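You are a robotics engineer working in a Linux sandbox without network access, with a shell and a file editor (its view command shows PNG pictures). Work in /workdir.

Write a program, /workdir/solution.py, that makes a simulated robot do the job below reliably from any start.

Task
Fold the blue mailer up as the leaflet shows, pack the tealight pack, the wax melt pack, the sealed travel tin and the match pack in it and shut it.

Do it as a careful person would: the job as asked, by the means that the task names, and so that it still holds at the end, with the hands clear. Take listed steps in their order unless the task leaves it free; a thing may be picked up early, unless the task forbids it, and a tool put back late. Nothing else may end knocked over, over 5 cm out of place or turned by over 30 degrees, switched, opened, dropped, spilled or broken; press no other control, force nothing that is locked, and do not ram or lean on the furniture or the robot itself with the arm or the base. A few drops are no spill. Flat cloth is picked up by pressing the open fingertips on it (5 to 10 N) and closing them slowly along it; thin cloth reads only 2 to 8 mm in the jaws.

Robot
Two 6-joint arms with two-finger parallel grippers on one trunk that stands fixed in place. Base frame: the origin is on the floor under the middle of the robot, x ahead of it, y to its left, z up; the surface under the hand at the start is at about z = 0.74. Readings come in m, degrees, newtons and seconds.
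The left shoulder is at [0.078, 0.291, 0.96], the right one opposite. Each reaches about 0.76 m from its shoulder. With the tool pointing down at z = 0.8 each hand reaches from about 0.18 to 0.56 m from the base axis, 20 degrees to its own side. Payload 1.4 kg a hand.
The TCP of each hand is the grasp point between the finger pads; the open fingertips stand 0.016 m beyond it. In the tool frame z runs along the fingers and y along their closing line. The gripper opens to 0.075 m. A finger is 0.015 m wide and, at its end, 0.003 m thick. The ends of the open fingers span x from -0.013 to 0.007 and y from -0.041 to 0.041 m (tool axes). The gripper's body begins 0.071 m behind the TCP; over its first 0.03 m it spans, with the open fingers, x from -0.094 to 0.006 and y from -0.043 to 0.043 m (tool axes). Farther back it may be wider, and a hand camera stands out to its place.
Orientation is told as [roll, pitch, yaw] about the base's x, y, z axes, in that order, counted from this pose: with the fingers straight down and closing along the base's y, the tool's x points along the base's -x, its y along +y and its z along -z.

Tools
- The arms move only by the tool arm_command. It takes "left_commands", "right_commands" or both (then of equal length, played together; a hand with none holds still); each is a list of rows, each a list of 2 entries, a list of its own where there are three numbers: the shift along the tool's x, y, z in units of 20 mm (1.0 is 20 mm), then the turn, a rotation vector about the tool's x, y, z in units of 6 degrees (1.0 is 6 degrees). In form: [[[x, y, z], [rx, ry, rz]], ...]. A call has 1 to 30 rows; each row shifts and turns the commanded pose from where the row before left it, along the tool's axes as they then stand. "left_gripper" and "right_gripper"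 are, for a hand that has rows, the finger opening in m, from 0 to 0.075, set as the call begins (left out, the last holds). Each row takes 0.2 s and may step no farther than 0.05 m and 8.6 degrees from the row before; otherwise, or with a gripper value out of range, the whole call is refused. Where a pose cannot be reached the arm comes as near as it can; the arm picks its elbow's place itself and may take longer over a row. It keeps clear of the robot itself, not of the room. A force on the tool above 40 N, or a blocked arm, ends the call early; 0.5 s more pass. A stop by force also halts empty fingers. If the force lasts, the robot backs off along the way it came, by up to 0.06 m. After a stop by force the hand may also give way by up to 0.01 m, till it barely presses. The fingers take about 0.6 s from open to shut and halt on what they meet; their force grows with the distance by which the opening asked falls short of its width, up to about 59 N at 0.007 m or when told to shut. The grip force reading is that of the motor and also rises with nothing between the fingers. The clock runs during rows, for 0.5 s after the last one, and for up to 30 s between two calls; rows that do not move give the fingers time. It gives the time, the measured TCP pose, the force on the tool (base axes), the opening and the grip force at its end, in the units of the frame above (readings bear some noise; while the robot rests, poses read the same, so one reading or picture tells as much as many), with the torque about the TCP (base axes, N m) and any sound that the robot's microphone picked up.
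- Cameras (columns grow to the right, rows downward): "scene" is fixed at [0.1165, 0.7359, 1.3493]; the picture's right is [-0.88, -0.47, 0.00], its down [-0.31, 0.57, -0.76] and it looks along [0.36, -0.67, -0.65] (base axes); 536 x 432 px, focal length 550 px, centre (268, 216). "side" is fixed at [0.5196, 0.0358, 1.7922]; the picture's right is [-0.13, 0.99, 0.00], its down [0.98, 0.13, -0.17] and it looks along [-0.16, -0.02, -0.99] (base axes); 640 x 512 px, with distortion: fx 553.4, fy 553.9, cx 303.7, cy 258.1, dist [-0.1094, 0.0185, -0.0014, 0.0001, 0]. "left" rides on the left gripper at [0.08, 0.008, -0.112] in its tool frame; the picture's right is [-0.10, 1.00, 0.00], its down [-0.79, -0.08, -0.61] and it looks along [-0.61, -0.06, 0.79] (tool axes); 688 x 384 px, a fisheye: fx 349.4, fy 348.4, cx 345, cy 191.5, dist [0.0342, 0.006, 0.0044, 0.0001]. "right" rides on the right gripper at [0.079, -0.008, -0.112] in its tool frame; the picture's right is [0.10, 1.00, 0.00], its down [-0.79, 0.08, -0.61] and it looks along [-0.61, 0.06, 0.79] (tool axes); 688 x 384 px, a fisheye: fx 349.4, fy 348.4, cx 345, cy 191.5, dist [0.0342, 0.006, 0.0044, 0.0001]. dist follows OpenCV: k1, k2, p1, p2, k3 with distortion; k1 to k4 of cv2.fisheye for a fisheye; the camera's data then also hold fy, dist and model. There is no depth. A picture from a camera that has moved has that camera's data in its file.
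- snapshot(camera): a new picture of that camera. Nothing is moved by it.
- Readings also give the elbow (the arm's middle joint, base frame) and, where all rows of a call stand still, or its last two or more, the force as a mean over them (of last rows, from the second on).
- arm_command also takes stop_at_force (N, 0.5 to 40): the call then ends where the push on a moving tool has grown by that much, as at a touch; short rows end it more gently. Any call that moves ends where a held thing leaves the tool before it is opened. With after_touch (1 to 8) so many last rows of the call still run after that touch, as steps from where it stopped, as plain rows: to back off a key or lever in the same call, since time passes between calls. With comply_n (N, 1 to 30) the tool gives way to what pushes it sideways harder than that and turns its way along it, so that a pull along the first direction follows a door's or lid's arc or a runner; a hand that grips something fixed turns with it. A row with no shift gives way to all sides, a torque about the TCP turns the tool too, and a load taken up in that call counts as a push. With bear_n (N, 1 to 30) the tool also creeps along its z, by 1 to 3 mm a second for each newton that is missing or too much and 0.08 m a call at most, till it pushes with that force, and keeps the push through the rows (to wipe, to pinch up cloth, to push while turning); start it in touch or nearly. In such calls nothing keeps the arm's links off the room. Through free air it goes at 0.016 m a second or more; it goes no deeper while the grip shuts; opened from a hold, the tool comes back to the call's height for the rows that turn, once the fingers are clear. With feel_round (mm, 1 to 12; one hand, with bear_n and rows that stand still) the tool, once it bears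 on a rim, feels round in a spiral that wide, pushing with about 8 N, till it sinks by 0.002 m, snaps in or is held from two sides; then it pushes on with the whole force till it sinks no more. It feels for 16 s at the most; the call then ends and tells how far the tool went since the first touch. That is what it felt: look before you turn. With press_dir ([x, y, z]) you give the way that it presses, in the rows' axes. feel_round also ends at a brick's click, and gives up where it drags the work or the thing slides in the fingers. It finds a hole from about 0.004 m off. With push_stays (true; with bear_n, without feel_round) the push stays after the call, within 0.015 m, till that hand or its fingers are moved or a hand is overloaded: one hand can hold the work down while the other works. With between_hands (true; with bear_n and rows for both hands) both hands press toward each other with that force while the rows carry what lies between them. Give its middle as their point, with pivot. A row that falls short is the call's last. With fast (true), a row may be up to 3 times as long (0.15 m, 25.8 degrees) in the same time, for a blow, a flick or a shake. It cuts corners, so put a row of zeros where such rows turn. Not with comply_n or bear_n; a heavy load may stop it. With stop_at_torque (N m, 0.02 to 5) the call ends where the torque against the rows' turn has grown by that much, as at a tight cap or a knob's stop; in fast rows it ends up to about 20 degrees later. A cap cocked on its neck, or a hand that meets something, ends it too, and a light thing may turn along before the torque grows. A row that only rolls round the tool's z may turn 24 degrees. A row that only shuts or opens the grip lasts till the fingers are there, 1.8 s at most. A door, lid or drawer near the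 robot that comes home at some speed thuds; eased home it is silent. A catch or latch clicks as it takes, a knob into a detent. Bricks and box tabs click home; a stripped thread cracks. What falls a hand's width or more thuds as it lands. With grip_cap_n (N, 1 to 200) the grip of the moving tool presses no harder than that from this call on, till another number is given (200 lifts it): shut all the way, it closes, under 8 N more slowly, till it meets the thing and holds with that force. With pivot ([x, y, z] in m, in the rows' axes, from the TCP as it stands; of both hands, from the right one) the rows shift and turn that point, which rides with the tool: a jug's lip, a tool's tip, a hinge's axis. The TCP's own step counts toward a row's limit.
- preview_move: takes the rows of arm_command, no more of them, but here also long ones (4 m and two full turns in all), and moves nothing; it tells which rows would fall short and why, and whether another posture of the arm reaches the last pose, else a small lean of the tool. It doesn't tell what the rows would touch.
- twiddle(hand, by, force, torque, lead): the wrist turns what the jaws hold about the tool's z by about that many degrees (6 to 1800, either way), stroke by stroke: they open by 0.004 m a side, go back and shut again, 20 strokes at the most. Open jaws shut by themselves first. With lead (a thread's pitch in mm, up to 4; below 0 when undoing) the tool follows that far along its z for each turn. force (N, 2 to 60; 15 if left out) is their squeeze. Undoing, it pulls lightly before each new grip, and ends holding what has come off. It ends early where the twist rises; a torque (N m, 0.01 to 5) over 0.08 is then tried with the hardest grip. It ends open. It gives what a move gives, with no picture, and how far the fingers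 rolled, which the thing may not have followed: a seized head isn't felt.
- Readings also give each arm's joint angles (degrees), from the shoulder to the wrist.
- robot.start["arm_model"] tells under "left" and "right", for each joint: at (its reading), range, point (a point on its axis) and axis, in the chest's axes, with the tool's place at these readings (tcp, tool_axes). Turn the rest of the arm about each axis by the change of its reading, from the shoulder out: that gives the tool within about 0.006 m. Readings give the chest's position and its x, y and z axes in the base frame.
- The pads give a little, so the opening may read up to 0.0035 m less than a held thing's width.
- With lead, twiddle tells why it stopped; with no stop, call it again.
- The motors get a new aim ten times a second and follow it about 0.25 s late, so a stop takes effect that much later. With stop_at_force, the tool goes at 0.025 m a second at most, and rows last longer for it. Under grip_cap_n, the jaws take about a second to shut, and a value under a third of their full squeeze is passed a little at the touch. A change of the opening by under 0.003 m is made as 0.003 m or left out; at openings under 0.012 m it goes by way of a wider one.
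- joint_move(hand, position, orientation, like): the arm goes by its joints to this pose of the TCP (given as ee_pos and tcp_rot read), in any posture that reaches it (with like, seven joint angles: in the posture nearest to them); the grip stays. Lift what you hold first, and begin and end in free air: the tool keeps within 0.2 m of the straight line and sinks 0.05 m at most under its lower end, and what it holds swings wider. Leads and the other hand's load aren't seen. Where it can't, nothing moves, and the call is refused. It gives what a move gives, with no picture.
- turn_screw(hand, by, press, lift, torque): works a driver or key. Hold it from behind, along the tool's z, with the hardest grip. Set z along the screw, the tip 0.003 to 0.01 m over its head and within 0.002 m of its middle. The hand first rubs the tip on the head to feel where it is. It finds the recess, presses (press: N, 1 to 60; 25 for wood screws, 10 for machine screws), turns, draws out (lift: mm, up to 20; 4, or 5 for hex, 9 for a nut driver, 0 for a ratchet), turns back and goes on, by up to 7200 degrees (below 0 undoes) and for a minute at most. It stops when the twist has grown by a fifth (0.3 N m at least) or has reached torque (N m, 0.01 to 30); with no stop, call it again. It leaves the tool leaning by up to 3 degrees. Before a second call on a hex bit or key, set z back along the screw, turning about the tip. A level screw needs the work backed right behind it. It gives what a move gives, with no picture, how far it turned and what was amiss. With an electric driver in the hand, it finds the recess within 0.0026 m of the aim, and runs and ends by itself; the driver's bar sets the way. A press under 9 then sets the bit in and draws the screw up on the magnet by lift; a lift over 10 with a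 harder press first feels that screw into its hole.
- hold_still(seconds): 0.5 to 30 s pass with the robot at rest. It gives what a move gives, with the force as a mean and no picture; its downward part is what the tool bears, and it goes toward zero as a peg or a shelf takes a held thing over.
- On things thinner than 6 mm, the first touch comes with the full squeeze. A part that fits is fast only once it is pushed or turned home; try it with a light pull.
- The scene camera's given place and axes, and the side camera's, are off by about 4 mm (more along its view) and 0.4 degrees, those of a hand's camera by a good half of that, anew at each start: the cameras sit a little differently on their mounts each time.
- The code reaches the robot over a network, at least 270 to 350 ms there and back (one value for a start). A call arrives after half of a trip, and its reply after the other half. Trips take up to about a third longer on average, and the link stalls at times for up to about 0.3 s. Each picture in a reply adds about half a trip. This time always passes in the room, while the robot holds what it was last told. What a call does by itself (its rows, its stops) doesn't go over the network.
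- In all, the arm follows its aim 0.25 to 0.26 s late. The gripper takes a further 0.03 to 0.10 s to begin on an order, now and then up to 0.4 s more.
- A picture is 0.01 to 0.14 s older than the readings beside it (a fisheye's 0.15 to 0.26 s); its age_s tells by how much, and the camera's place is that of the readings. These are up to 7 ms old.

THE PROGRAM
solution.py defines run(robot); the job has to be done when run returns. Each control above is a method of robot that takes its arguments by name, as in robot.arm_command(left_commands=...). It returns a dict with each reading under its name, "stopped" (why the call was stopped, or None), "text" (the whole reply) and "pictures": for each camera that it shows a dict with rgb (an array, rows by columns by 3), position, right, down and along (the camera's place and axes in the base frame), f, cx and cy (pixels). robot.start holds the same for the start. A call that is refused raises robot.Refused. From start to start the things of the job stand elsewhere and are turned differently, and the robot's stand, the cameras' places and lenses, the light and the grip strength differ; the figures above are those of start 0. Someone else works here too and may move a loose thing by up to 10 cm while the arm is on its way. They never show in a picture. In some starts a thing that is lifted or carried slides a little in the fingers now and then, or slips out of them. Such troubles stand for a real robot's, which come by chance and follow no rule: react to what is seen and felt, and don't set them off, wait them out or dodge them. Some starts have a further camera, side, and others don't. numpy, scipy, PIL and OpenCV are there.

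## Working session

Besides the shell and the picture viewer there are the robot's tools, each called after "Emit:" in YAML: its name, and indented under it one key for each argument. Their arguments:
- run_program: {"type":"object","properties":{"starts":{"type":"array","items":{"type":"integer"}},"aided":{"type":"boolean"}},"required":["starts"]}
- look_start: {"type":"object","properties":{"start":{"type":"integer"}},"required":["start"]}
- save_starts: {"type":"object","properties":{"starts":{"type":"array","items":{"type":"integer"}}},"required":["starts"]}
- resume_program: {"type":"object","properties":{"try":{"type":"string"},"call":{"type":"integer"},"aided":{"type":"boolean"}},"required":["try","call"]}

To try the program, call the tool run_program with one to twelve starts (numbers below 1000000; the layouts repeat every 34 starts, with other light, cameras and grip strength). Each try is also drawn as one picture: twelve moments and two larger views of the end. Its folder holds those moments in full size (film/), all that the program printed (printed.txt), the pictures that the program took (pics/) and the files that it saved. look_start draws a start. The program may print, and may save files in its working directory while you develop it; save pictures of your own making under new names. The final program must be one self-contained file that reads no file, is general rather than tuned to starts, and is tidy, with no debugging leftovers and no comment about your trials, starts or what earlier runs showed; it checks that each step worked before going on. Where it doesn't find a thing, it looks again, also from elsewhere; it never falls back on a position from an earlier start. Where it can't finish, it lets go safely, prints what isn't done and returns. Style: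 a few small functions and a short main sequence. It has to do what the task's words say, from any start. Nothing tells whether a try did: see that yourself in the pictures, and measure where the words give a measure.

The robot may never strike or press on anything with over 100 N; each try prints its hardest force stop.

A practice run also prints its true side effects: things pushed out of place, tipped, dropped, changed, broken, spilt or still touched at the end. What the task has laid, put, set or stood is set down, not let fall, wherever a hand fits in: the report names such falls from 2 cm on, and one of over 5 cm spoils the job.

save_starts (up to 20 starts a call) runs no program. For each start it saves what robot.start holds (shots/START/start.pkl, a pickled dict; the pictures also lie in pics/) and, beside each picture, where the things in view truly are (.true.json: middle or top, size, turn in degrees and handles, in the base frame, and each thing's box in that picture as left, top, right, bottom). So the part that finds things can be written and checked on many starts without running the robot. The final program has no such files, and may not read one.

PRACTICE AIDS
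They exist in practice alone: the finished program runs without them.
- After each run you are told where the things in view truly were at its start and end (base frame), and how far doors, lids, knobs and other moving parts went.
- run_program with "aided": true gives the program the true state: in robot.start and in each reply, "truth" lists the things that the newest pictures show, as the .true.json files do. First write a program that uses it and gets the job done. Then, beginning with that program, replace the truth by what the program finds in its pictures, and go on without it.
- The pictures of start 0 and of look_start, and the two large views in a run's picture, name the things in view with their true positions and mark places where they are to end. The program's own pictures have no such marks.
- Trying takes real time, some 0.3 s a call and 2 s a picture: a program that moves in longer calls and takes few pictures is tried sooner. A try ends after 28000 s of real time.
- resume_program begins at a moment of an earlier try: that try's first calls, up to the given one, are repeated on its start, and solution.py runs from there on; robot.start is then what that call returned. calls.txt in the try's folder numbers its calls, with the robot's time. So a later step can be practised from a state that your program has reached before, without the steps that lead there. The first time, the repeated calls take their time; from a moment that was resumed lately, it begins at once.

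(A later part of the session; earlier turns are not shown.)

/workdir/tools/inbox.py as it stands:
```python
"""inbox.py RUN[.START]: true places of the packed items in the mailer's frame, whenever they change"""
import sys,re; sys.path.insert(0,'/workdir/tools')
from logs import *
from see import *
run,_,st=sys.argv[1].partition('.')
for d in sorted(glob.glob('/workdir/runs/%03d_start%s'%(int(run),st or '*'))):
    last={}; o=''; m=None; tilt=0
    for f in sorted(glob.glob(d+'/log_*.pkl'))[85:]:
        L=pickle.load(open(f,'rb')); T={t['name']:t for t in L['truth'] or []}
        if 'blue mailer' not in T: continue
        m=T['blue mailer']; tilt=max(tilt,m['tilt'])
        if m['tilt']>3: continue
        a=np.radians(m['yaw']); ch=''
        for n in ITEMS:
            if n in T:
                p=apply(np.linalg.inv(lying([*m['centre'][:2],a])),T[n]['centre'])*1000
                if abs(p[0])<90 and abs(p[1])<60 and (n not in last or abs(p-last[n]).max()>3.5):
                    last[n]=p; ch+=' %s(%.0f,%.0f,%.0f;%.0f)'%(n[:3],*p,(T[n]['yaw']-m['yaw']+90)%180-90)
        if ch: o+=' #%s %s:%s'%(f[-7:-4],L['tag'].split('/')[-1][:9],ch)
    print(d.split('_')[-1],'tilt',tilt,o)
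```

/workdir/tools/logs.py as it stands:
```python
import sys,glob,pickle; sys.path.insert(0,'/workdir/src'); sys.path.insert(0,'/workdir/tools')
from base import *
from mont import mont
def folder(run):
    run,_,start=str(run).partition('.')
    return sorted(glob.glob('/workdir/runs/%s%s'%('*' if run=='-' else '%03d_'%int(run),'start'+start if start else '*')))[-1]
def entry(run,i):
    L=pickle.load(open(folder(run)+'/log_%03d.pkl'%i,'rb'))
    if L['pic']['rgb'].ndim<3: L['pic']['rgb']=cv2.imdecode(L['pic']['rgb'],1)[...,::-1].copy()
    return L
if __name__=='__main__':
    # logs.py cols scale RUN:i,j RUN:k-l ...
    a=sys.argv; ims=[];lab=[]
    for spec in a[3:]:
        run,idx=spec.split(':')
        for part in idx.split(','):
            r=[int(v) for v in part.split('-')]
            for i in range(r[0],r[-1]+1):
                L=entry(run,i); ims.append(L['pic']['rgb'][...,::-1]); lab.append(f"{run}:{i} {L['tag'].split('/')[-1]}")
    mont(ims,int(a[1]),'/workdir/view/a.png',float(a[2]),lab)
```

View /workdir/view/a.png

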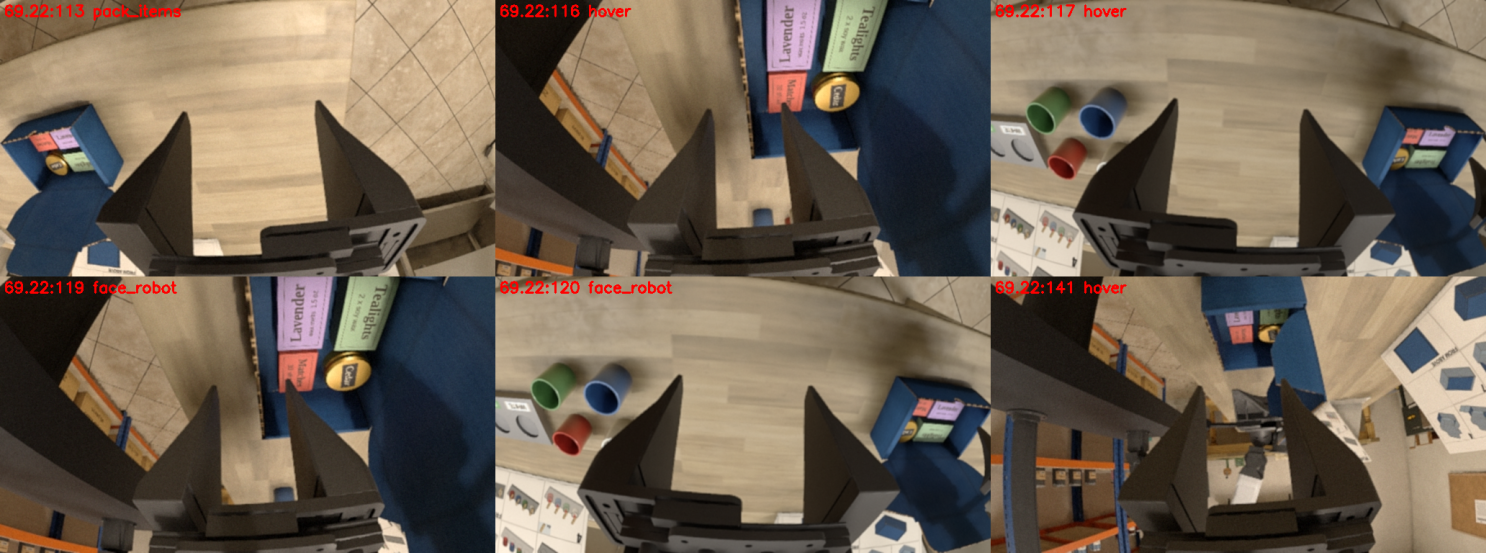

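```bash
cd /workdir; wc -l src/*.py; python3 tools/inbox.py 69.22
```

```text
   99 src/base.py
   56 src/blank.py
  133 src/dev.py
  243 src/fold.py
  181 src/items.py
  206 src/lid.py
   39 src/main.py
   67 src/pack.py
  245 src/rig.py
  273 src/see.py
  174 src/sides.py
  151 src/turn.py
  144 src/walls.py
 2011 total
start22 tilt 18  #096 lower_int: tea(-19,10,88;0) #098 in_mailer: tea(-32,29,12;-1) #100 lower_int: wax(-20,-7,86;-1) #102 in_mailer: tea(-31,34,12;-1) wax(-30,-18,12;-1) #104 lower_int: sea(29,5,89;4) #106 in_mailer: sea(43,27,13;8) #110 lower_int: mat(30,-8,89;0) #112 in_mailer: sea(42,33,13;8) mat(40,-20,11;-1) #147 shut_lid: tea(-42,8,12;4) wax(-35,-37,12;0) sea(37,21,13;21) mat(38,-34,11;9)
```

```bash
cd /workdir; cat src/lid.py
```

```text
from pack import *

SIDE_ON = 70


def at_lid(job, lid=0, back=0, press=0):
    """A hand that takes the lid and its flat wing from the side."""
    tilt = turn(X, lid)
    axes = tilt @ aim(-90, -SIDE_ON, 0)
    return job.spot(job.on_panel('lid', (-67, 150, 1), lid=lid) - back * axes[:, 2], axes, force=-press * tilt @ Z)


def at_tuck(job, lid, tuck, aside=0):
    """A hand that takes the tuck flap by its edge."""
    return job.spot(job.on_panel('tuck', (20 + aside, 255 + aside / 6, 1), lid=lid, tuck=tuck), turn(X, lid + tuck) @ aim(90, 30, 0))


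def check_pinch(job, side, what):
    if not 1.2 < job.rig.hands[side].opening() < 4:
        raise Failed('the %s is not between the fingers' % what)


def clamp_lid(job):
    job.help([at_lid(job, job.angle('lid'), 85)], grip=50, **TRAVEL)
    job.look(0.008)
    job.help([at_lid(job, job.angle('lid'))])
    job.expect(lid=0)
    job.holding, job.braced = at_lid(job), True
    job.help([job.holding], grip=0, wait=3)
    check_pinch(job, job.helper, 'lid')
    job.bear(7)


def fold_wing(job):
    """Sweeps a wing round and squeezes it onto the lid, till it stays folded."""
    arc = Arc(job, 'wing', (118, 164, -2), aim(90, SIDE_ON, 0), pad=31)
    for _ in range(3):
        if job.worker in job.folded:
            return
        start = np.clip(job.angle('wing'), 0, 90) - 38
        job.work([arc.spot(start, shift=(60, -10, 5))], grip=62, **TRAVEL)
        job.look()
        job.work([arc.spot(start), arc.spot(start + 18)])
        job.sweep(arc, start + 23, 130, 3.5)
        job.work([job.spot(arc.at(132) * (1, 0, 1) + (0, 57, 0), arc.axes)], grip=0, wait=3)
        squeezed = 3.7 < job.rig.hands[job.worker].opening() < 12
        job.work([arc.spot(135)], grip=62, wait=1)
        job.work([arc.spot(a) for a in (116, 97, 78)] + [arc.spot(78, shift=-70 * arc.axes[:, 2])], step=0.015)
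        job.expect(8, wing=90) if squeezed else job.expect(30, wing=10)
        job.look()
        if squeezed and job.angle('wing') > 75:
            job.folded.add(job.worker)
    if job.worker not in job.folded:
        raise Failed('a wing of the lid does not stay folded')


def take_tuck(job):
    job.doubt(15, 'tuck')
    job.work([job.spot((200, 20, 190), aim(90, 50, 0)), at_tuck(job, job.angle('lid'), job.angle('tuck'), 90)], grip=56, **TRAVEL)
    job.look()
    spot = at_tuck(job, job.angle('lid'), job.angle('tuck'))
    job.work([spot], step=0.015)
    job.work([spot], grip=0, wait=3)
    check_pinch(job, job.worker, 'tuck flap')


def twist_tuck(job):
    """Turns the pinched tuck flap forward, while the clamped lid leans back to spare the wrist."""
    def go(*ends):
        stages = np.linspace(*ends, 6)[1:]
        job.rig.move(**{job.worker: [at_tuck(job, *s) for s in stages], job.helper: [at_lid(job, s[0], press=5) for s in stages]}, step=0.01)
    go((0, job.angle('tuck')), (-26, 104))
    job.rig.pause(5)
    if job.lag(at_tuck(job, -26, 104)) > 20:
        raise Failed('the tuck flap does not fold')
    go((-26, 104), (0, 58))
    job.expect(3, lid=0, tuck=58)
    job.folded.add('tuck')


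def change_hands(job):
    """The hand on the tuck flap holds the mailer from now on."""
    clamp, hold = job.holding, at_tuck(job, job.angle('lid'), job.angle('tuck'))
    job.holding = None
    job.sides(job.helper)
    if clamp:
        job.work([clamp[0]], grip=62, wait=2)
        job.work([clamp[0] @ pose(-0.085 * Z)])
    job.holding, job.braced = hold, True
    job.bear(7)


def let_tuck_go(job):
    T, job.holding, job.braced = job.holding[0], None, False
    job.help([T], step=0.012)
    job.help([T], grip=36, wait=2)
    job.help([T @ pose(-0.07 * Z), job.spot((-200, -40, 170), aim(-60, -30, 0))], deg=8)
    job.doubt(8, 'tuck')


def fold_flaps(job):
    """Folds one wing and the tuck flap while the other, flat wing is held; then that wing, while the tuck flap is held."""
    face_robot(job)
    job.sides('R')
    if 'tuck' not in job.folded:
        clamp_lid(job)
        fold_wing(job)
    take_tuck(job)
    if 'tuck' not in job.folded:
        twist_tuck(job)
    change_hands(job)
    fold_wing(job)
    let_tuck_go(job)


def steady(job):
    """Lays the helping hand's closed fingers across a side wall's ridge, and presses the mailer down by it. Gives their way off."""
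    point, axes = np.array([-80, -51, 60.0]), aim(0, -SIDE_ON, 0)
    job.doubt(6, 'lid', 'tuck')
    job.hover(point + (-45, 0, 30), axes, 0)
    job.holding = job.spot(point, axes, force=-7 * Z)
    job.help([job.spot(point + (-8, 0, 10), axes), job.holding], step=0.012)
    job.look(0.002)
    return [job.spot(point + way, axes) for way in ((0, 0, 3), (-25, 0, 8), (-90, 0, 30))]


def open_lid(job):
    """Swings a lid that hangs half shut right back, with the open jaws astride its tuck flap."""
    lid, aside = job.angle('lid'), (70, -15, 20)
    arc = Arc(job, 'lid', (56, 264, 1), lambda a: turn(Z, -20) @ turn(X, 0.8 * a - 16) @ aim(0, 64, 0), 'tuck')
    job.work([arc.spot(lid, shift=aside)], grip=34, **TRAVEL)
    job.work([arc.spot(a) for a in np.linspace(lid, -35, 7)], step=0.012, wait=8)
    job.work([arc.spot(-15), arc.spot(0), arc.spot(0, shift=aside)])
    job.expect(15, lid=5)
    job.doubt(8, 'tuck')
    job.look(0.002)


def wedge(job, lid, tuck, opening, inward=0.0, closing=0.0, deeper=0.0):
    """Open jaws astride the crease between the lid and its tuck flap, pushing toward the lid's hinge and round it."""
    tilt = turn(X, max(0, lid + tuck / 2 - 90))
    front = job.on_panel('tuck', (0, 268, -1), lid=lid, tuck=tuck) - deeper * tilt @ Z
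    return job.spot(front, tilt @ aim(90, 35, 0), (4, opening / 2), turn(X, lid) @ (0, -closing, -inward))


def felt_lid(job):
    """The angles of the lid and its tuck flap, from where the fingertips stand on them."""
    half = job.rig.hands[job.worker].opening() / 2
    lid = Arc(job, 'lid', (0, 195, -1), None, pad=(4, -half)).felt(50)[0]
    return lid, Arc(job, 'tuck', (0, 268, -1), None, pad=(4, half), lid=lid).felt(115)[0]


def on_lid(job, lid, down=0.0, above=0.0, opening=64, tilt=0):
    """The back finger on the lid's top."""
    return job.spot(job.on_panel('lid', (0, 195, -1), lid=lid) + above * Z, turn(X, tilt) @ aim(90, 35, 0), (4, -opening / 2), -down * Z)


def bring_lid_down(job):
    """Folds the tuck flap under between the open jaws, and leads it in behind the front wall."""
    job.work([job.spot((190, -20, 190), aim(90, 40, 0))], grip=45, **TRAVEL)
    way_off = steady(job)
    if job.angle('lid') > 20:
        open_lid(job)
    lid, tuck = job.angle('lid'), job.angle('tuck')
    job.work([job.spot((150, 30, 235), aim(90, 45, 0)), wedge(job, lid, tuck, 45, deeper=-28)], grip=45, **TRAVEL)
    job.work([wedge(job, lid, tuck, 45, deeper=-10), wedge(job, lid, tuck, 45, 1), wedge(job, max(lid + 5, 3), 85, 45, 4),
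              wedge(job, max(lid + 8, 15), 108, 45, 5)], step=0.008)
    closing, deeper = 0.3, 0.0
    for goal in (20, 24, 28, 31, 34, 39, 45, 52, 58, 64, 69, 72):
        if goal > 50 and job.holding:
            job.holding = None
            job.help(way_off, step=0.015)
        opening, fold = (45, 113) if goal < 30 else (40, 120)
        inward = np.interp(goal, (35, 52), (4.5 + 0.3 * deeper, 2 + 0.1 * deeper))
        job.work([wedge(job, goal, fold, opening, inward, closing, deeper)], grip=opening, step=0.005)
        lid, tuck = felt_lid(job)
        closing = np.clip(closing + 0.09 * (goal - lid), -2, 4)
        deeper = np.clip(deeper + 0.35 * (fold - tuck), -6, 12)
    job.work([on_lid(job, lid, 4, 0, 40, tilt) for lid, tilt in ((73, 36), (76, 18), (78, 0))], step=0.006)


def press_lid(job):
    """Presses the lid home with one finger. Tells whether it went all the way down."""
    job.work([on_lid(job, 78, 4)], grip=64, step=0.008)
    lid = felt_lid(job)[0]
    if lid > 62:
        job.work([on_lid(job, 90, 4), on_lid(job, 90, 12)], step=0.008, wait=10)
        lid = felt_lid(job)[0]
    job.work([on_lid(job, a) for a in np.linspace(lid, min(lid, 60), 3)] + [on_lid(job, min(lid, 60), above=80)], step=0.008)
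    return lid > 84


def shut_lid(job):
    job.sides('L')
    if job.angle('lid') < 72:
        bring_lid_down(job)
    else:
        job.fly({job.worker: job.spot((0, -45, 150), aim(90, 35, 0))[0]}, 64)
    down = press_lid(job)
    job.expect(25, lid=70)
    job.expect(15, tuck=80, wingL=90, wingR=90)
    job.park()
    views = job.look(0.015, ('left', 'right', *job.rig.fixed))
    shut = frames_of(job.belief.place(), dict(job.belief.angles(), back=90, lid=90, tuck=90, wingL=90, wingR=90))
    if not down or job.angle('lid') < 84 or sum(overhang(view(job.belief.x), shut) for _, view in views[:2]) > 0.025:
        raise Failed('the lid does not stay shut')
```

```bash
cd /workdir; cat src/base.py src/blank.py src/rig.py
```

```text
import re
from contextlib import suppress

import numpy as np
import cv2
from scipy.optimize import least_squares
from scipy.spatial.transform import Rotation as Rot

DOWN = np.diag([-1.0, 1.0, -1.0])


def unit(v):
    v = np.asarray(v, float)
    return v / np.linalg.norm(v)


def turn(axis, degrees):
    return cv2.Rodrigues(unit(axis) * np.radians(degrees))[0]


def pose(p, R=np.eye(3)):
    T = np.eye(4)
    T[:3, :3], T[:3, 3] = R, p
    return T


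def apply(T, P):
    return np.asarray(P, float) @ T[:3, :3].T + T[:3, 3]


def rpy(r, p, y):
    return Rot.from_euler('xyz', [r, p, y], degrees=True).as_matrix() @ DOWN


def rotvec(R):
    return Rot.from_matrix(R).as_rotvec()


def blend(A, B, s):
    w = rotvec(A[:3, :3].T @ B[:3, :3])
    return pose(A[:3, 3] + s * (B[:3, 3] - A[:3, 3]), A[:3, :3] @ Rot.from_rotvec(s * w).as_matrix())


def apart(A, B):
    return np.linalg.norm(A[:3, 3] - B[:3, 3]), np.degrees(np.linalg.norm(rotvec(A[:3, :3].T @ B[:3, :3])))


class Kin:
    def __init__(self, model, chest):
        use = [0, 1, 3, 4, 5, 6]
        self.at = np.radians(np.array(model['at'])[use])
        self.lo, self.hi = np.radians(np.array(model['range'])[use]).T
        self.point = np.array(model['point'])[use] + chest
        self.axis = np.array([unit(a) for a in np.array(model['axis'])[use]])
        R = Rot.from_matrix(np.array(model['tool_axes']).T).as_matrix()
        self.tool = pose(np.array(model['tcp']) + chest, R)
        self.K = [np.cross(np.eye(3), a) for a in self.axis]

    def fk(self, q):
        R, t, pts, axes = np.eye(3), np.zeros(3), [], []
        for K, a, p, d in zip(self.K, self.axis, self.point, q - self.at):
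            pts.append(R @ p + t)
            axes.append(R @ a)
            J = np.eye(3) + np.sin(d) * K + (1 - np.cos(d)) * K @ K
            t, R = t + R @ (p - J @ p), R @ J
        return pose(t, R) @ self.tool, np.array(pts), np.array(axes)

    def jac(self, q):
        T, pts, axes = self.fk(q)
        return T, np.vstack([np.cross(axes, T[:3, 3] - pts).T, axes.T])

    def ik(self, T, q=None):
        q = self.at.copy() if q is None else q.copy()
        for _ in range(60):
            F, J = self.jac(q)
            e = np.r_[T[:3, 3] - F[:3, 3], cv2.Rodrigues(T[:3, :3] @ F[:3, :3].T)[0].ravel()]
            if np.abs(e).max() < 2e-5:
                return q, np.degrees(min((q - self.lo).min(), (self.hi - q).min()))
            d = J.T @ np.linalg.solve(J @ J.T + 1e-4 * np.eye(6), e)
            q = np.clip(q + d * min(1, 0.4 / np.abs(d).max()), self.lo - 0.7, self.hi + 0.7)
        return q, -99.0


def project(p, P):
    d = np.asarray(P, float) - np.asarray(p['position'])
    x, y, z = d @ np.asarray(p['right']), d @ np.asarray(p['down']), d @ np.asarray(p['along'])
    if p.get('model') == 'fisheye':
        r = np.hypot(x, y) + 1e-12
        t, k = np.arctan2(r, z), p['dist']
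        t = t * (1 + k[0] * t ** 2 + k[1] * t ** 4 + k[2] * t ** 6 + k[3] * t ** 8)
        u, v = x / r * t, y / r * t
    else:
        u, v = x / z, y / z
        if 'dist' in p:
            k1, k2, p1, p2, k3 = p['dist']
            r2 = u * u + v * v
            g = 1 + k1 * r2 + k2 * r2 ** 2 + k3 * r2 ** 3
            u, v = u * g + 2 * p1 * u * v + p2 * (r2 + 2 * u * u), v * g + p1 * (r2 + 2 * v * v) + 2 * p2 * u * v
    return np.stack([p['cx'] + p['f'] * u, p['cy'] + p.get('fy', p['f']) * v], -1)
from base import *

TABLE = 0.74
CARD = 0.0025
TIN = 'sealed travel tin'
ITEMS = {'tealight pack': (82, 42, 19), 'wax melt pack': (75, 40, 18), TIN: (50, 50, 21), 'match pack': (56, 36, 17)}


def mirrored(points):
    return points + [(-x, y) for x, y in points[::-1]]


def build_panels():
    """name -> (parent, point on the crease, its axis, outline) in mm, in the flat blank's frame; the base tips about its back edge."""
    X, Y = np.array([1.0, 0, 0]), np.array([0, 1.0, 0])
    panels = {
        'base': (None, (0, 59), -X, mirrored([(93, -59), (93, 59)])),
        'front': ('base', (0, -59), -X, mirrored([(0, -106), (6, -108), (9, -112), (10, -116.5), (90, -116.5), (90, -59)])),
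        'back': ('base', (0, 59), X, mirrored([(90, 59), (90, 117)])),
        'lid': ('back', (0, 117), X, mirrored([(82, 117), (82, 231.4)])),
        'tuck': ('lid', (0, 231.4), X, mirrored([(77.5, 231.4), (77.5, 264), (75, 273), (69, 280), (60, 283)])),
    }
    ear = [(90, 62), (140, 62), (145, 66), (145, 98), (121, 112), (90, 115)]
    for side, s in (('L', -1), ('R', 1)):
        parts = {
            'outer': ('base', 93.2, [(93.2, -59.5), (151.2, -59.5), (151.2, 59.5), (93.2, 59.5)]),
            'top': ('outer' + side, 151.2, [(151.2, -55.5), (158, -55.5), (158, 55.5), (151.2, 55.5)]),
            'inner': ('top' + side, 158, [(158, -55.5), (214, -52.5), (214, 52.5), (158, 55.5)]),
            'fear': ('front', 90, [(x, -y) for x, y in ear[::-1]]),
            'bear': ('back', 90, ear),
            'wing': ('lid', 82, [(82, 120), (92, 122), (103, 129), (113, 139), (122, 152), (131, 168), (131, 207), (82, 225)]),
        }
        for name, (parent, x, outline) in parts.items():
            panels[name + side] = (parent, (s * x, 0), -s * Y, [(s * u, v) for u, v in outline][::s])
    return panels


PANELS = build_panels()


def crease_pose(name, angle):
    _, point, axis, _ = PANELS[name]
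    R, p = turn(axis, angle), np.array([*point, CARD * 500]) / 1000
    return pose(p - R @ p, R)


def panel_pose(name, angles):
    parent = PANELS[name][0]
    return (panel_pose(parent, angles) if parent else np.eye(4)) @ crease_pose(name, angles[name])


def panel_poses(angles):
    poses = {}
    for name, (parent, *_) in PANELS.items():
        poses[name] = poses.get(parent, np.eye(4)) @ crease_pose(name, angles.get(name, 0.0))
    return poses
from see import *

SPRING = np.array([80, 80, 80, 10, 10, 10.0])
FLEX = np.array([0.31, 0.07, 0.03, 0.04, 0.1, 0.11])
APEX = np.array([[0.007, -0.0385, 0.0133], [0.007, 0.0385, 0.0133]])
HULL = np.array([(x, y, z) for x in (-94, 7) for y in (-45, 45) for z in (-71, -100)] + [(x, y, z) for x in (70, 102) for y in (-20, 20) for z in (-105, -135)]) / 1000
OPEN_HULL = np.vstack([HULL, [(x, y, -0.055) for x in (-0.08, 0.007) for y in (-0.067, 0.067)]])
FINGER = np.array([(x, y, z) for z, slant, thick in ((17, -7, 3), (-30, -52, 17), (-75, -94, 32)) for x in (slant, 8) for y in (-1, thick)])
NAME = {'L': 'left', 'R': 'right'}
FOLDS = list(PANELS)


class Failed(Exception):
    """A step has not worked."""


class Belief:
    """A Gaussian over the arms' and cameras' errors, the mailer's place and its fold angles."""
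    ARM = [0.05] * 6 + [0.004] * 3 + [0.008] * 3
    CAMERA = [0.004, 0.004, 0.007] + [0.007] * 3
    PARTS = dict(place=[0.02, 0.02, 0.1], **{name: [0.05] for name in FOLDS},
                 left=ARM, right=ARM, scene=CAMERA, side=CAMERA, jitter=[0.0006] * 3 + [0.002] * 3)
    COARSE = np.array([0.005, 0.005, 0.04] + [3.5] * len(FOLDS) + [0.03] * 42)

    def __init__(self):
        ends = np.cumsum([len(v) for v in self.PARTS.values()])
        self.index = {k: np.arange(e - len(v), e) for (k, v), e in zip(self.PARTS.items(), ends)}
        self.x = np.zeros(ends[-1])
        self.cov = np.diag(np.concatenate(list(self.PARTS.values())) ** 2)

    def get(self, name, x=None):
        return (self.x if x is None else x)[self.index[name]]

    def reset(self, name, value, spread):
        i = self.index[name]
        self.x[i], self.cov[i], self.cov[:, i] = value, 0, 0
        self.cov[i, i] = np.square(spread)

    def loosen(self, name, spread):
        i = self.index[name]
        self.cov[i, i] += np.square(spread)

    def place(self, x=None):
        return lying(self.get('place', x))

    def angles(self, x=None):
        return {name: float(self.get(name, x)[0]) for name in FOLDS}

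    def frames(self, x=None):
        return frames_of(self.place(x), self.angles(x))

    def settle(self, views, free, spread):
        """A coarse fit, by silhouettes, of what is too uncertain for its edges to be found."""
        maps, steps = [card_map(view(self.x)) for _, view in views], np.eye(len(self.x))[free] * spread

        def score(z):
            x = self.x + z @ steps
            frames = self.frames(x)
            return sum(cover(view(x), shown, frames) for (_, view), shown in zip(views, maps)) / 40 - z @ z / 2
        z = np.zeros(len(free))
        for way in np.eye(len(free)):
            z = max((z + way * v for v in np.linspace(-3, 3, 13)), key=score)
        return self.x + climb(score, z, np.full(len(free), 0.4), 2)[1] @ steps

    def update(self, views, reaches=(14, 8, 4, 2)):
        """Fits the belief to views: (camera, function from the state to the posed picture). Gives the count of matched edge points."""
        self.reset('jitter', 0, self.PARTS['jitter'])
        sigma = np.sqrt(np.diag(self.cov))
        parts = {camera for camera, _ in views} | {'jitter', 'place'} | {f for f in FOLDS if sigma[self.index[f]] > 0.1}
        active = np.sort(np.concatenate([self.index[k] for k in parts]))
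        prior = np.linalg.inv(self.cov / np.outer(sigma, sigma))
        alone = sigma / np.sqrt(np.diag(prior))
        free = active[alone[active] > self.COARSE[active]]
        x = self.settle(views, free, alone) if len(free) else self.x.copy()
        for reach in reaches:
            frames = self.frames(x)
            found = [(view, find_edges(view(x), frames, reach)) for _, view in views]
            found = [(view, e) for view, e in found if e]
            if not found:
                return 0

            def misfit(x):
                frames = self.frames(x)
                return np.concatenate([edge_misfit(view(x), frames, e) for view, e in found])
            r0, x0 = misfit(x), x.copy()
            J = np.zeros((len(r0), len(x)))
            for i in active:
                J[:, i] = (misfit(x + np.eye(len(x))[i] * sigma[i] * 0.01) - r0) * 100
            for scale in np.geomspace(reach / 2, max(0.5, reach / 8), 8):
                r = r0 + J @ ((x - x0) / sigma)
                w = 0.25 / (1 + (r / scale) ** 2) ** 2 / max(1, scale) ** 2
                H = J.T @ (J * w[:, None]) + prior
                x = x - sigma * np.linalg.solve(H, J.T @ (w * r) + prior @ ((x - self.x) / sigma))
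        self.x, self.cov = x, np.linalg.inv(H) * np.outer(sigma, sigma)
        return int((abs(misfit(x)) < 1.2).sum())

    def agreement(self, views):
        """The share of the mailer's silhouette that shows blue, less the share that shows the table."""
        pics, frames = [view(self.x) for _, view in views], self.frames()
        maps = [card_map(pic) for pic in pics]
        return sum(cover(p, m, frames) for p, m in zip(pics, maps)) / (sum(cover(p, abs(m), frames) for p, m in zip(pics, maps)) + 1)


class Hand:
    """One arm: turns true poses and forces into commands, and readings into true poses and forces."""

    def __init__(self, rig, side):
        start = rig.robot.start
        self.rig, self.name = rig, NAME[side]
        self.kin = Kin(start['arm_model'][self.name], np.array(start['chest position']))
        self.cmd = self.read()
        self.mount = np.linalg.inv(self.cmd) @ camera_pose(start['pictures'][self.name])
        self.shift = np.zeros(3)

    def reading(self, key):
        return self.rig.last[self.name + '_' + key]

    def opening(self):
        return self.reading('grip_width') * 1000

    def read(self):
        return pose(self.reading('ee_pos'), rpy(*self.reading('tcp_rot')))

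    def solve(self, T):
        q, room = self.kin.ik(T, np.radians(self.reading('joint angles'))[[0, 1, 3, 4, 5, 6]])
        if room < -20 and apart(self.kin.fk(q)[0], T)[0] > 0.004:
            raise Failed('the %s hand cannot reach that far' % self.name)
        return q

    def reaches(self, T, hull=OPEN_HULL):
        """Whether the arm can stand at T, with some room to its joints' ends, to its full stretch and to the robot's body."""
        spare = 0.006 * self.rig.mishaps
        hull, farther = apply(T, hull) - spare, pose((0.015 + spare) * unit(T[:3, 3] - self.kin.point[0])) @ T
        return ((hull[:, 0] > 0.175) | (hull[:, 2] > 0.888)).all() and self.kin.ik(T)[1] > 8 and self.kin.ik(farther)[1] > 0

    def bent(self, read):
        q = self.solve(read)
        return q + FLEX * (q - self.solve(self.cmd))

    def corrected(self, q, x=None):
        e = self.rig.belief.get(self.name, x)
        T = self.kin.fk(q + e[:6])[0]
        return pose(T[:3, 3] + e[6:9], cv2.Rodrigues(e[9:])[0] @ T[:3, :3])

    def true(self):
        return self.corrected(self.bent(self.read()))

    def command(self, T, *loads):
        """The command under which the tool stands at T while it exerts the loads: force, point, force, point ..."""
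        e = self.rig.belief.get(self.name)
        q = self.solve(pose(T[:3, 3] - e[6:9], cv2.Rodrigues(-e[9:])[0] @ T[:3, :3]))
        wrench = sum((np.r_[force, np.cross(point - T[:3, 3], force)] for force, point in zip(loads[::2], loads[1::2])), np.zeros(6))
        sprung = self.kin.jac(q)[1].T @ wrench / SPRING
        sprung /= max(1, np.degrees(abs(sprung).max()) / 12.3)
        return self.kin.fk(q - e[:6] + (1 + FLEX) * sprung)[0]

    def push(self):
        """The force that the fingertips exert, from how far the joints are sprung."""
        q = self.solve(self.read())
        T, J = self.kin.jac(q)
        A = J[:3].T + np.cross(J[3:].T, T[:3, :3] @ [0, 0, 0.015])
        return np.linalg.lstsq(A / SPRING[:, None], self.solve(self.cmd) - q, rcond=None)[0]

    def view(self, pic):
        q = self.bent(camera_pose(pic) @ np.linalg.inv(self.mount))
        belief, mount = self.rig.belief, pose(-self.shift) @ self.mount
        pic = dict(pic, fingers=[project(posed(pic, mount), (FINGER + (0, self.opening() / 2, 0)) * (1, s, 1) / 1000) for s in (-1, 1)])
        return lambda x: posed(pic, self.corrected(q, x) @ twist(belief.get('jitter', x)) @ mount)

    def tip_shift(self, pic):
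        """Where the open fingertips stand in the hand camera's picture, as a shift of the tool."""
        pic = posed(pic, self.mount)
        tips = [find_tip(pic, uv) for uv in project(pic, APEX)]
        if any(t is None for t in tips):
            return None
        fit = least_squares(lambda m: (project(pic, APEX + m / 1000) - tips).ravel(), np.zeros(3))
        return fit.x / 1000 if abs(fit.fun).max() < 1.5 else None


class Rig:
    """Both arms and the cameras."""

    def __init__(self, robot):
        self.robot, self.last, self.belief = robot, robot.start, Belief()
        self.clicks = self.mishaps = 0
        self.hands = {side: Hand(self, side) for side in 'LR'}
        self.fixed = [camera for camera in ('scene', 'side') if camera in robot.start['pictures']]

    def play(self, ways, grip, options):
        """One call along commanded poses. If card or an item slips from the jaws, it goes on from there."""
        call = dict(options)
        for side, way in ways.items():
            steps = [np.linalg.inv(A) @ B for A, B in zip([self.hands[side].cmd] + way, way)]
            call[NAME[side] + '_commands'] = [[(D[:3, 3] / 0.02).tolist(), (np.degrees(rotvec(D[:3, :3])) / 6).tolist()] for D in steps]
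            if side in grip:
                call[NAME[side] + '_gripper'] = float(np.clip(grip[side] / 1000, 0, 0.075))
        self.last = self.robot.arm_command(**call)
        stopped = self.last['stopped']
        self.clicks += sum(line.count('click') for line in self.last['text'].split('\n') if line.startswith('heard'))
        for side, way in ways.items():
            self.hands[side].cmd = self.hands[side].read() if stopped else way[-1]
        if stopped and 'left the tool' in stopped:
            row = int(re.search(r'\d+', stopped).group())
            self.send({side: way[row - 1:] for side, way in ways.items()}, grip=grip)
        elif stopped or 'out of reach' in self.last['text']:
            raise Failed(stopped or 'a hand could not get to its place')

    def send(self, paths, step=0.02, deg=6.0, grip=None, wait=0, **options):
        """Plays the commanded poses of both hands together, in rows of at most step and deg; grip is in mm."""
        grip = grip or {}
        paths = {h: [self.hands[h].cmd] + paths.get(h, []) for h in {*paths, *grip}}
        n = max(2, *map(len, paths.values()))
        paths = {h: p + p[-1:] * (n - len(p)) for h, p in paths.items()}
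        ways = {h: [] for h in paths}
        for i in range(1, n):
            gaps = [apart(p[i - 1], p[i]) for p in paths.values()]
            k = max(1, *(int(np.ceil(max(d / step, a / deg) - 1e-6)) for d, a in gaps))
            for h, p in paths.items():
                ways[h] += [blend(p[i - 1], p[i], (j + 1) / k) for j in range(k)]
        ways = {h: w + w[-1:] * wait for h, w in ways.items()}
        for first in range(0, max(map(len, ways.values())), 30):
            self.play({h: way[first:first + 30] for h, way in ways.items()}, grip, options)

    def move(self, **options):
        """Moves the hands (L=, R=) through true poses; a tuple adds the force to push with there."""
        paths = {h: options.pop(h) for h in 'LR' if h in options}
        paths = {h: p if isinstance(p, list) else [p] for h, p in paths.items()}
        self.send({h: [self.hands[h].command(*(a if isinstance(a, tuple) else (a,))) for a in p] for h, p in paths.items()}, **options)

    def pause(self, seconds):
        self.last = self.robot.hold_still(seconds=seconds)

    def jump(self, side, T):
        """Goes to T by the joints, which also puts an end to any doubt about the commanded pose."""
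        hand = self.hands[side]
        angles = Rot.from_matrix(T[:3, :3] @ DOWN).as_euler('xyz', degrees=True)
        self.last = self.robot.joint_move(hand=hand.name, position=T[:3, 3].tolist(), orientation=angles.tolist())
        hand.cmd = hand.read() if self.last['stopped'] else T

    def view(self, camera):
        pic = self.robot.snapshot(camera=camera)['pictures'][camera]
        for hand in self.hands.values():
            if hand.name == camera:
                return camera, hand.view(pic)
        return camera, lambda x: posed(pic, camera_pose(pic) @ twist(self.belief.get(camera, x)))
```

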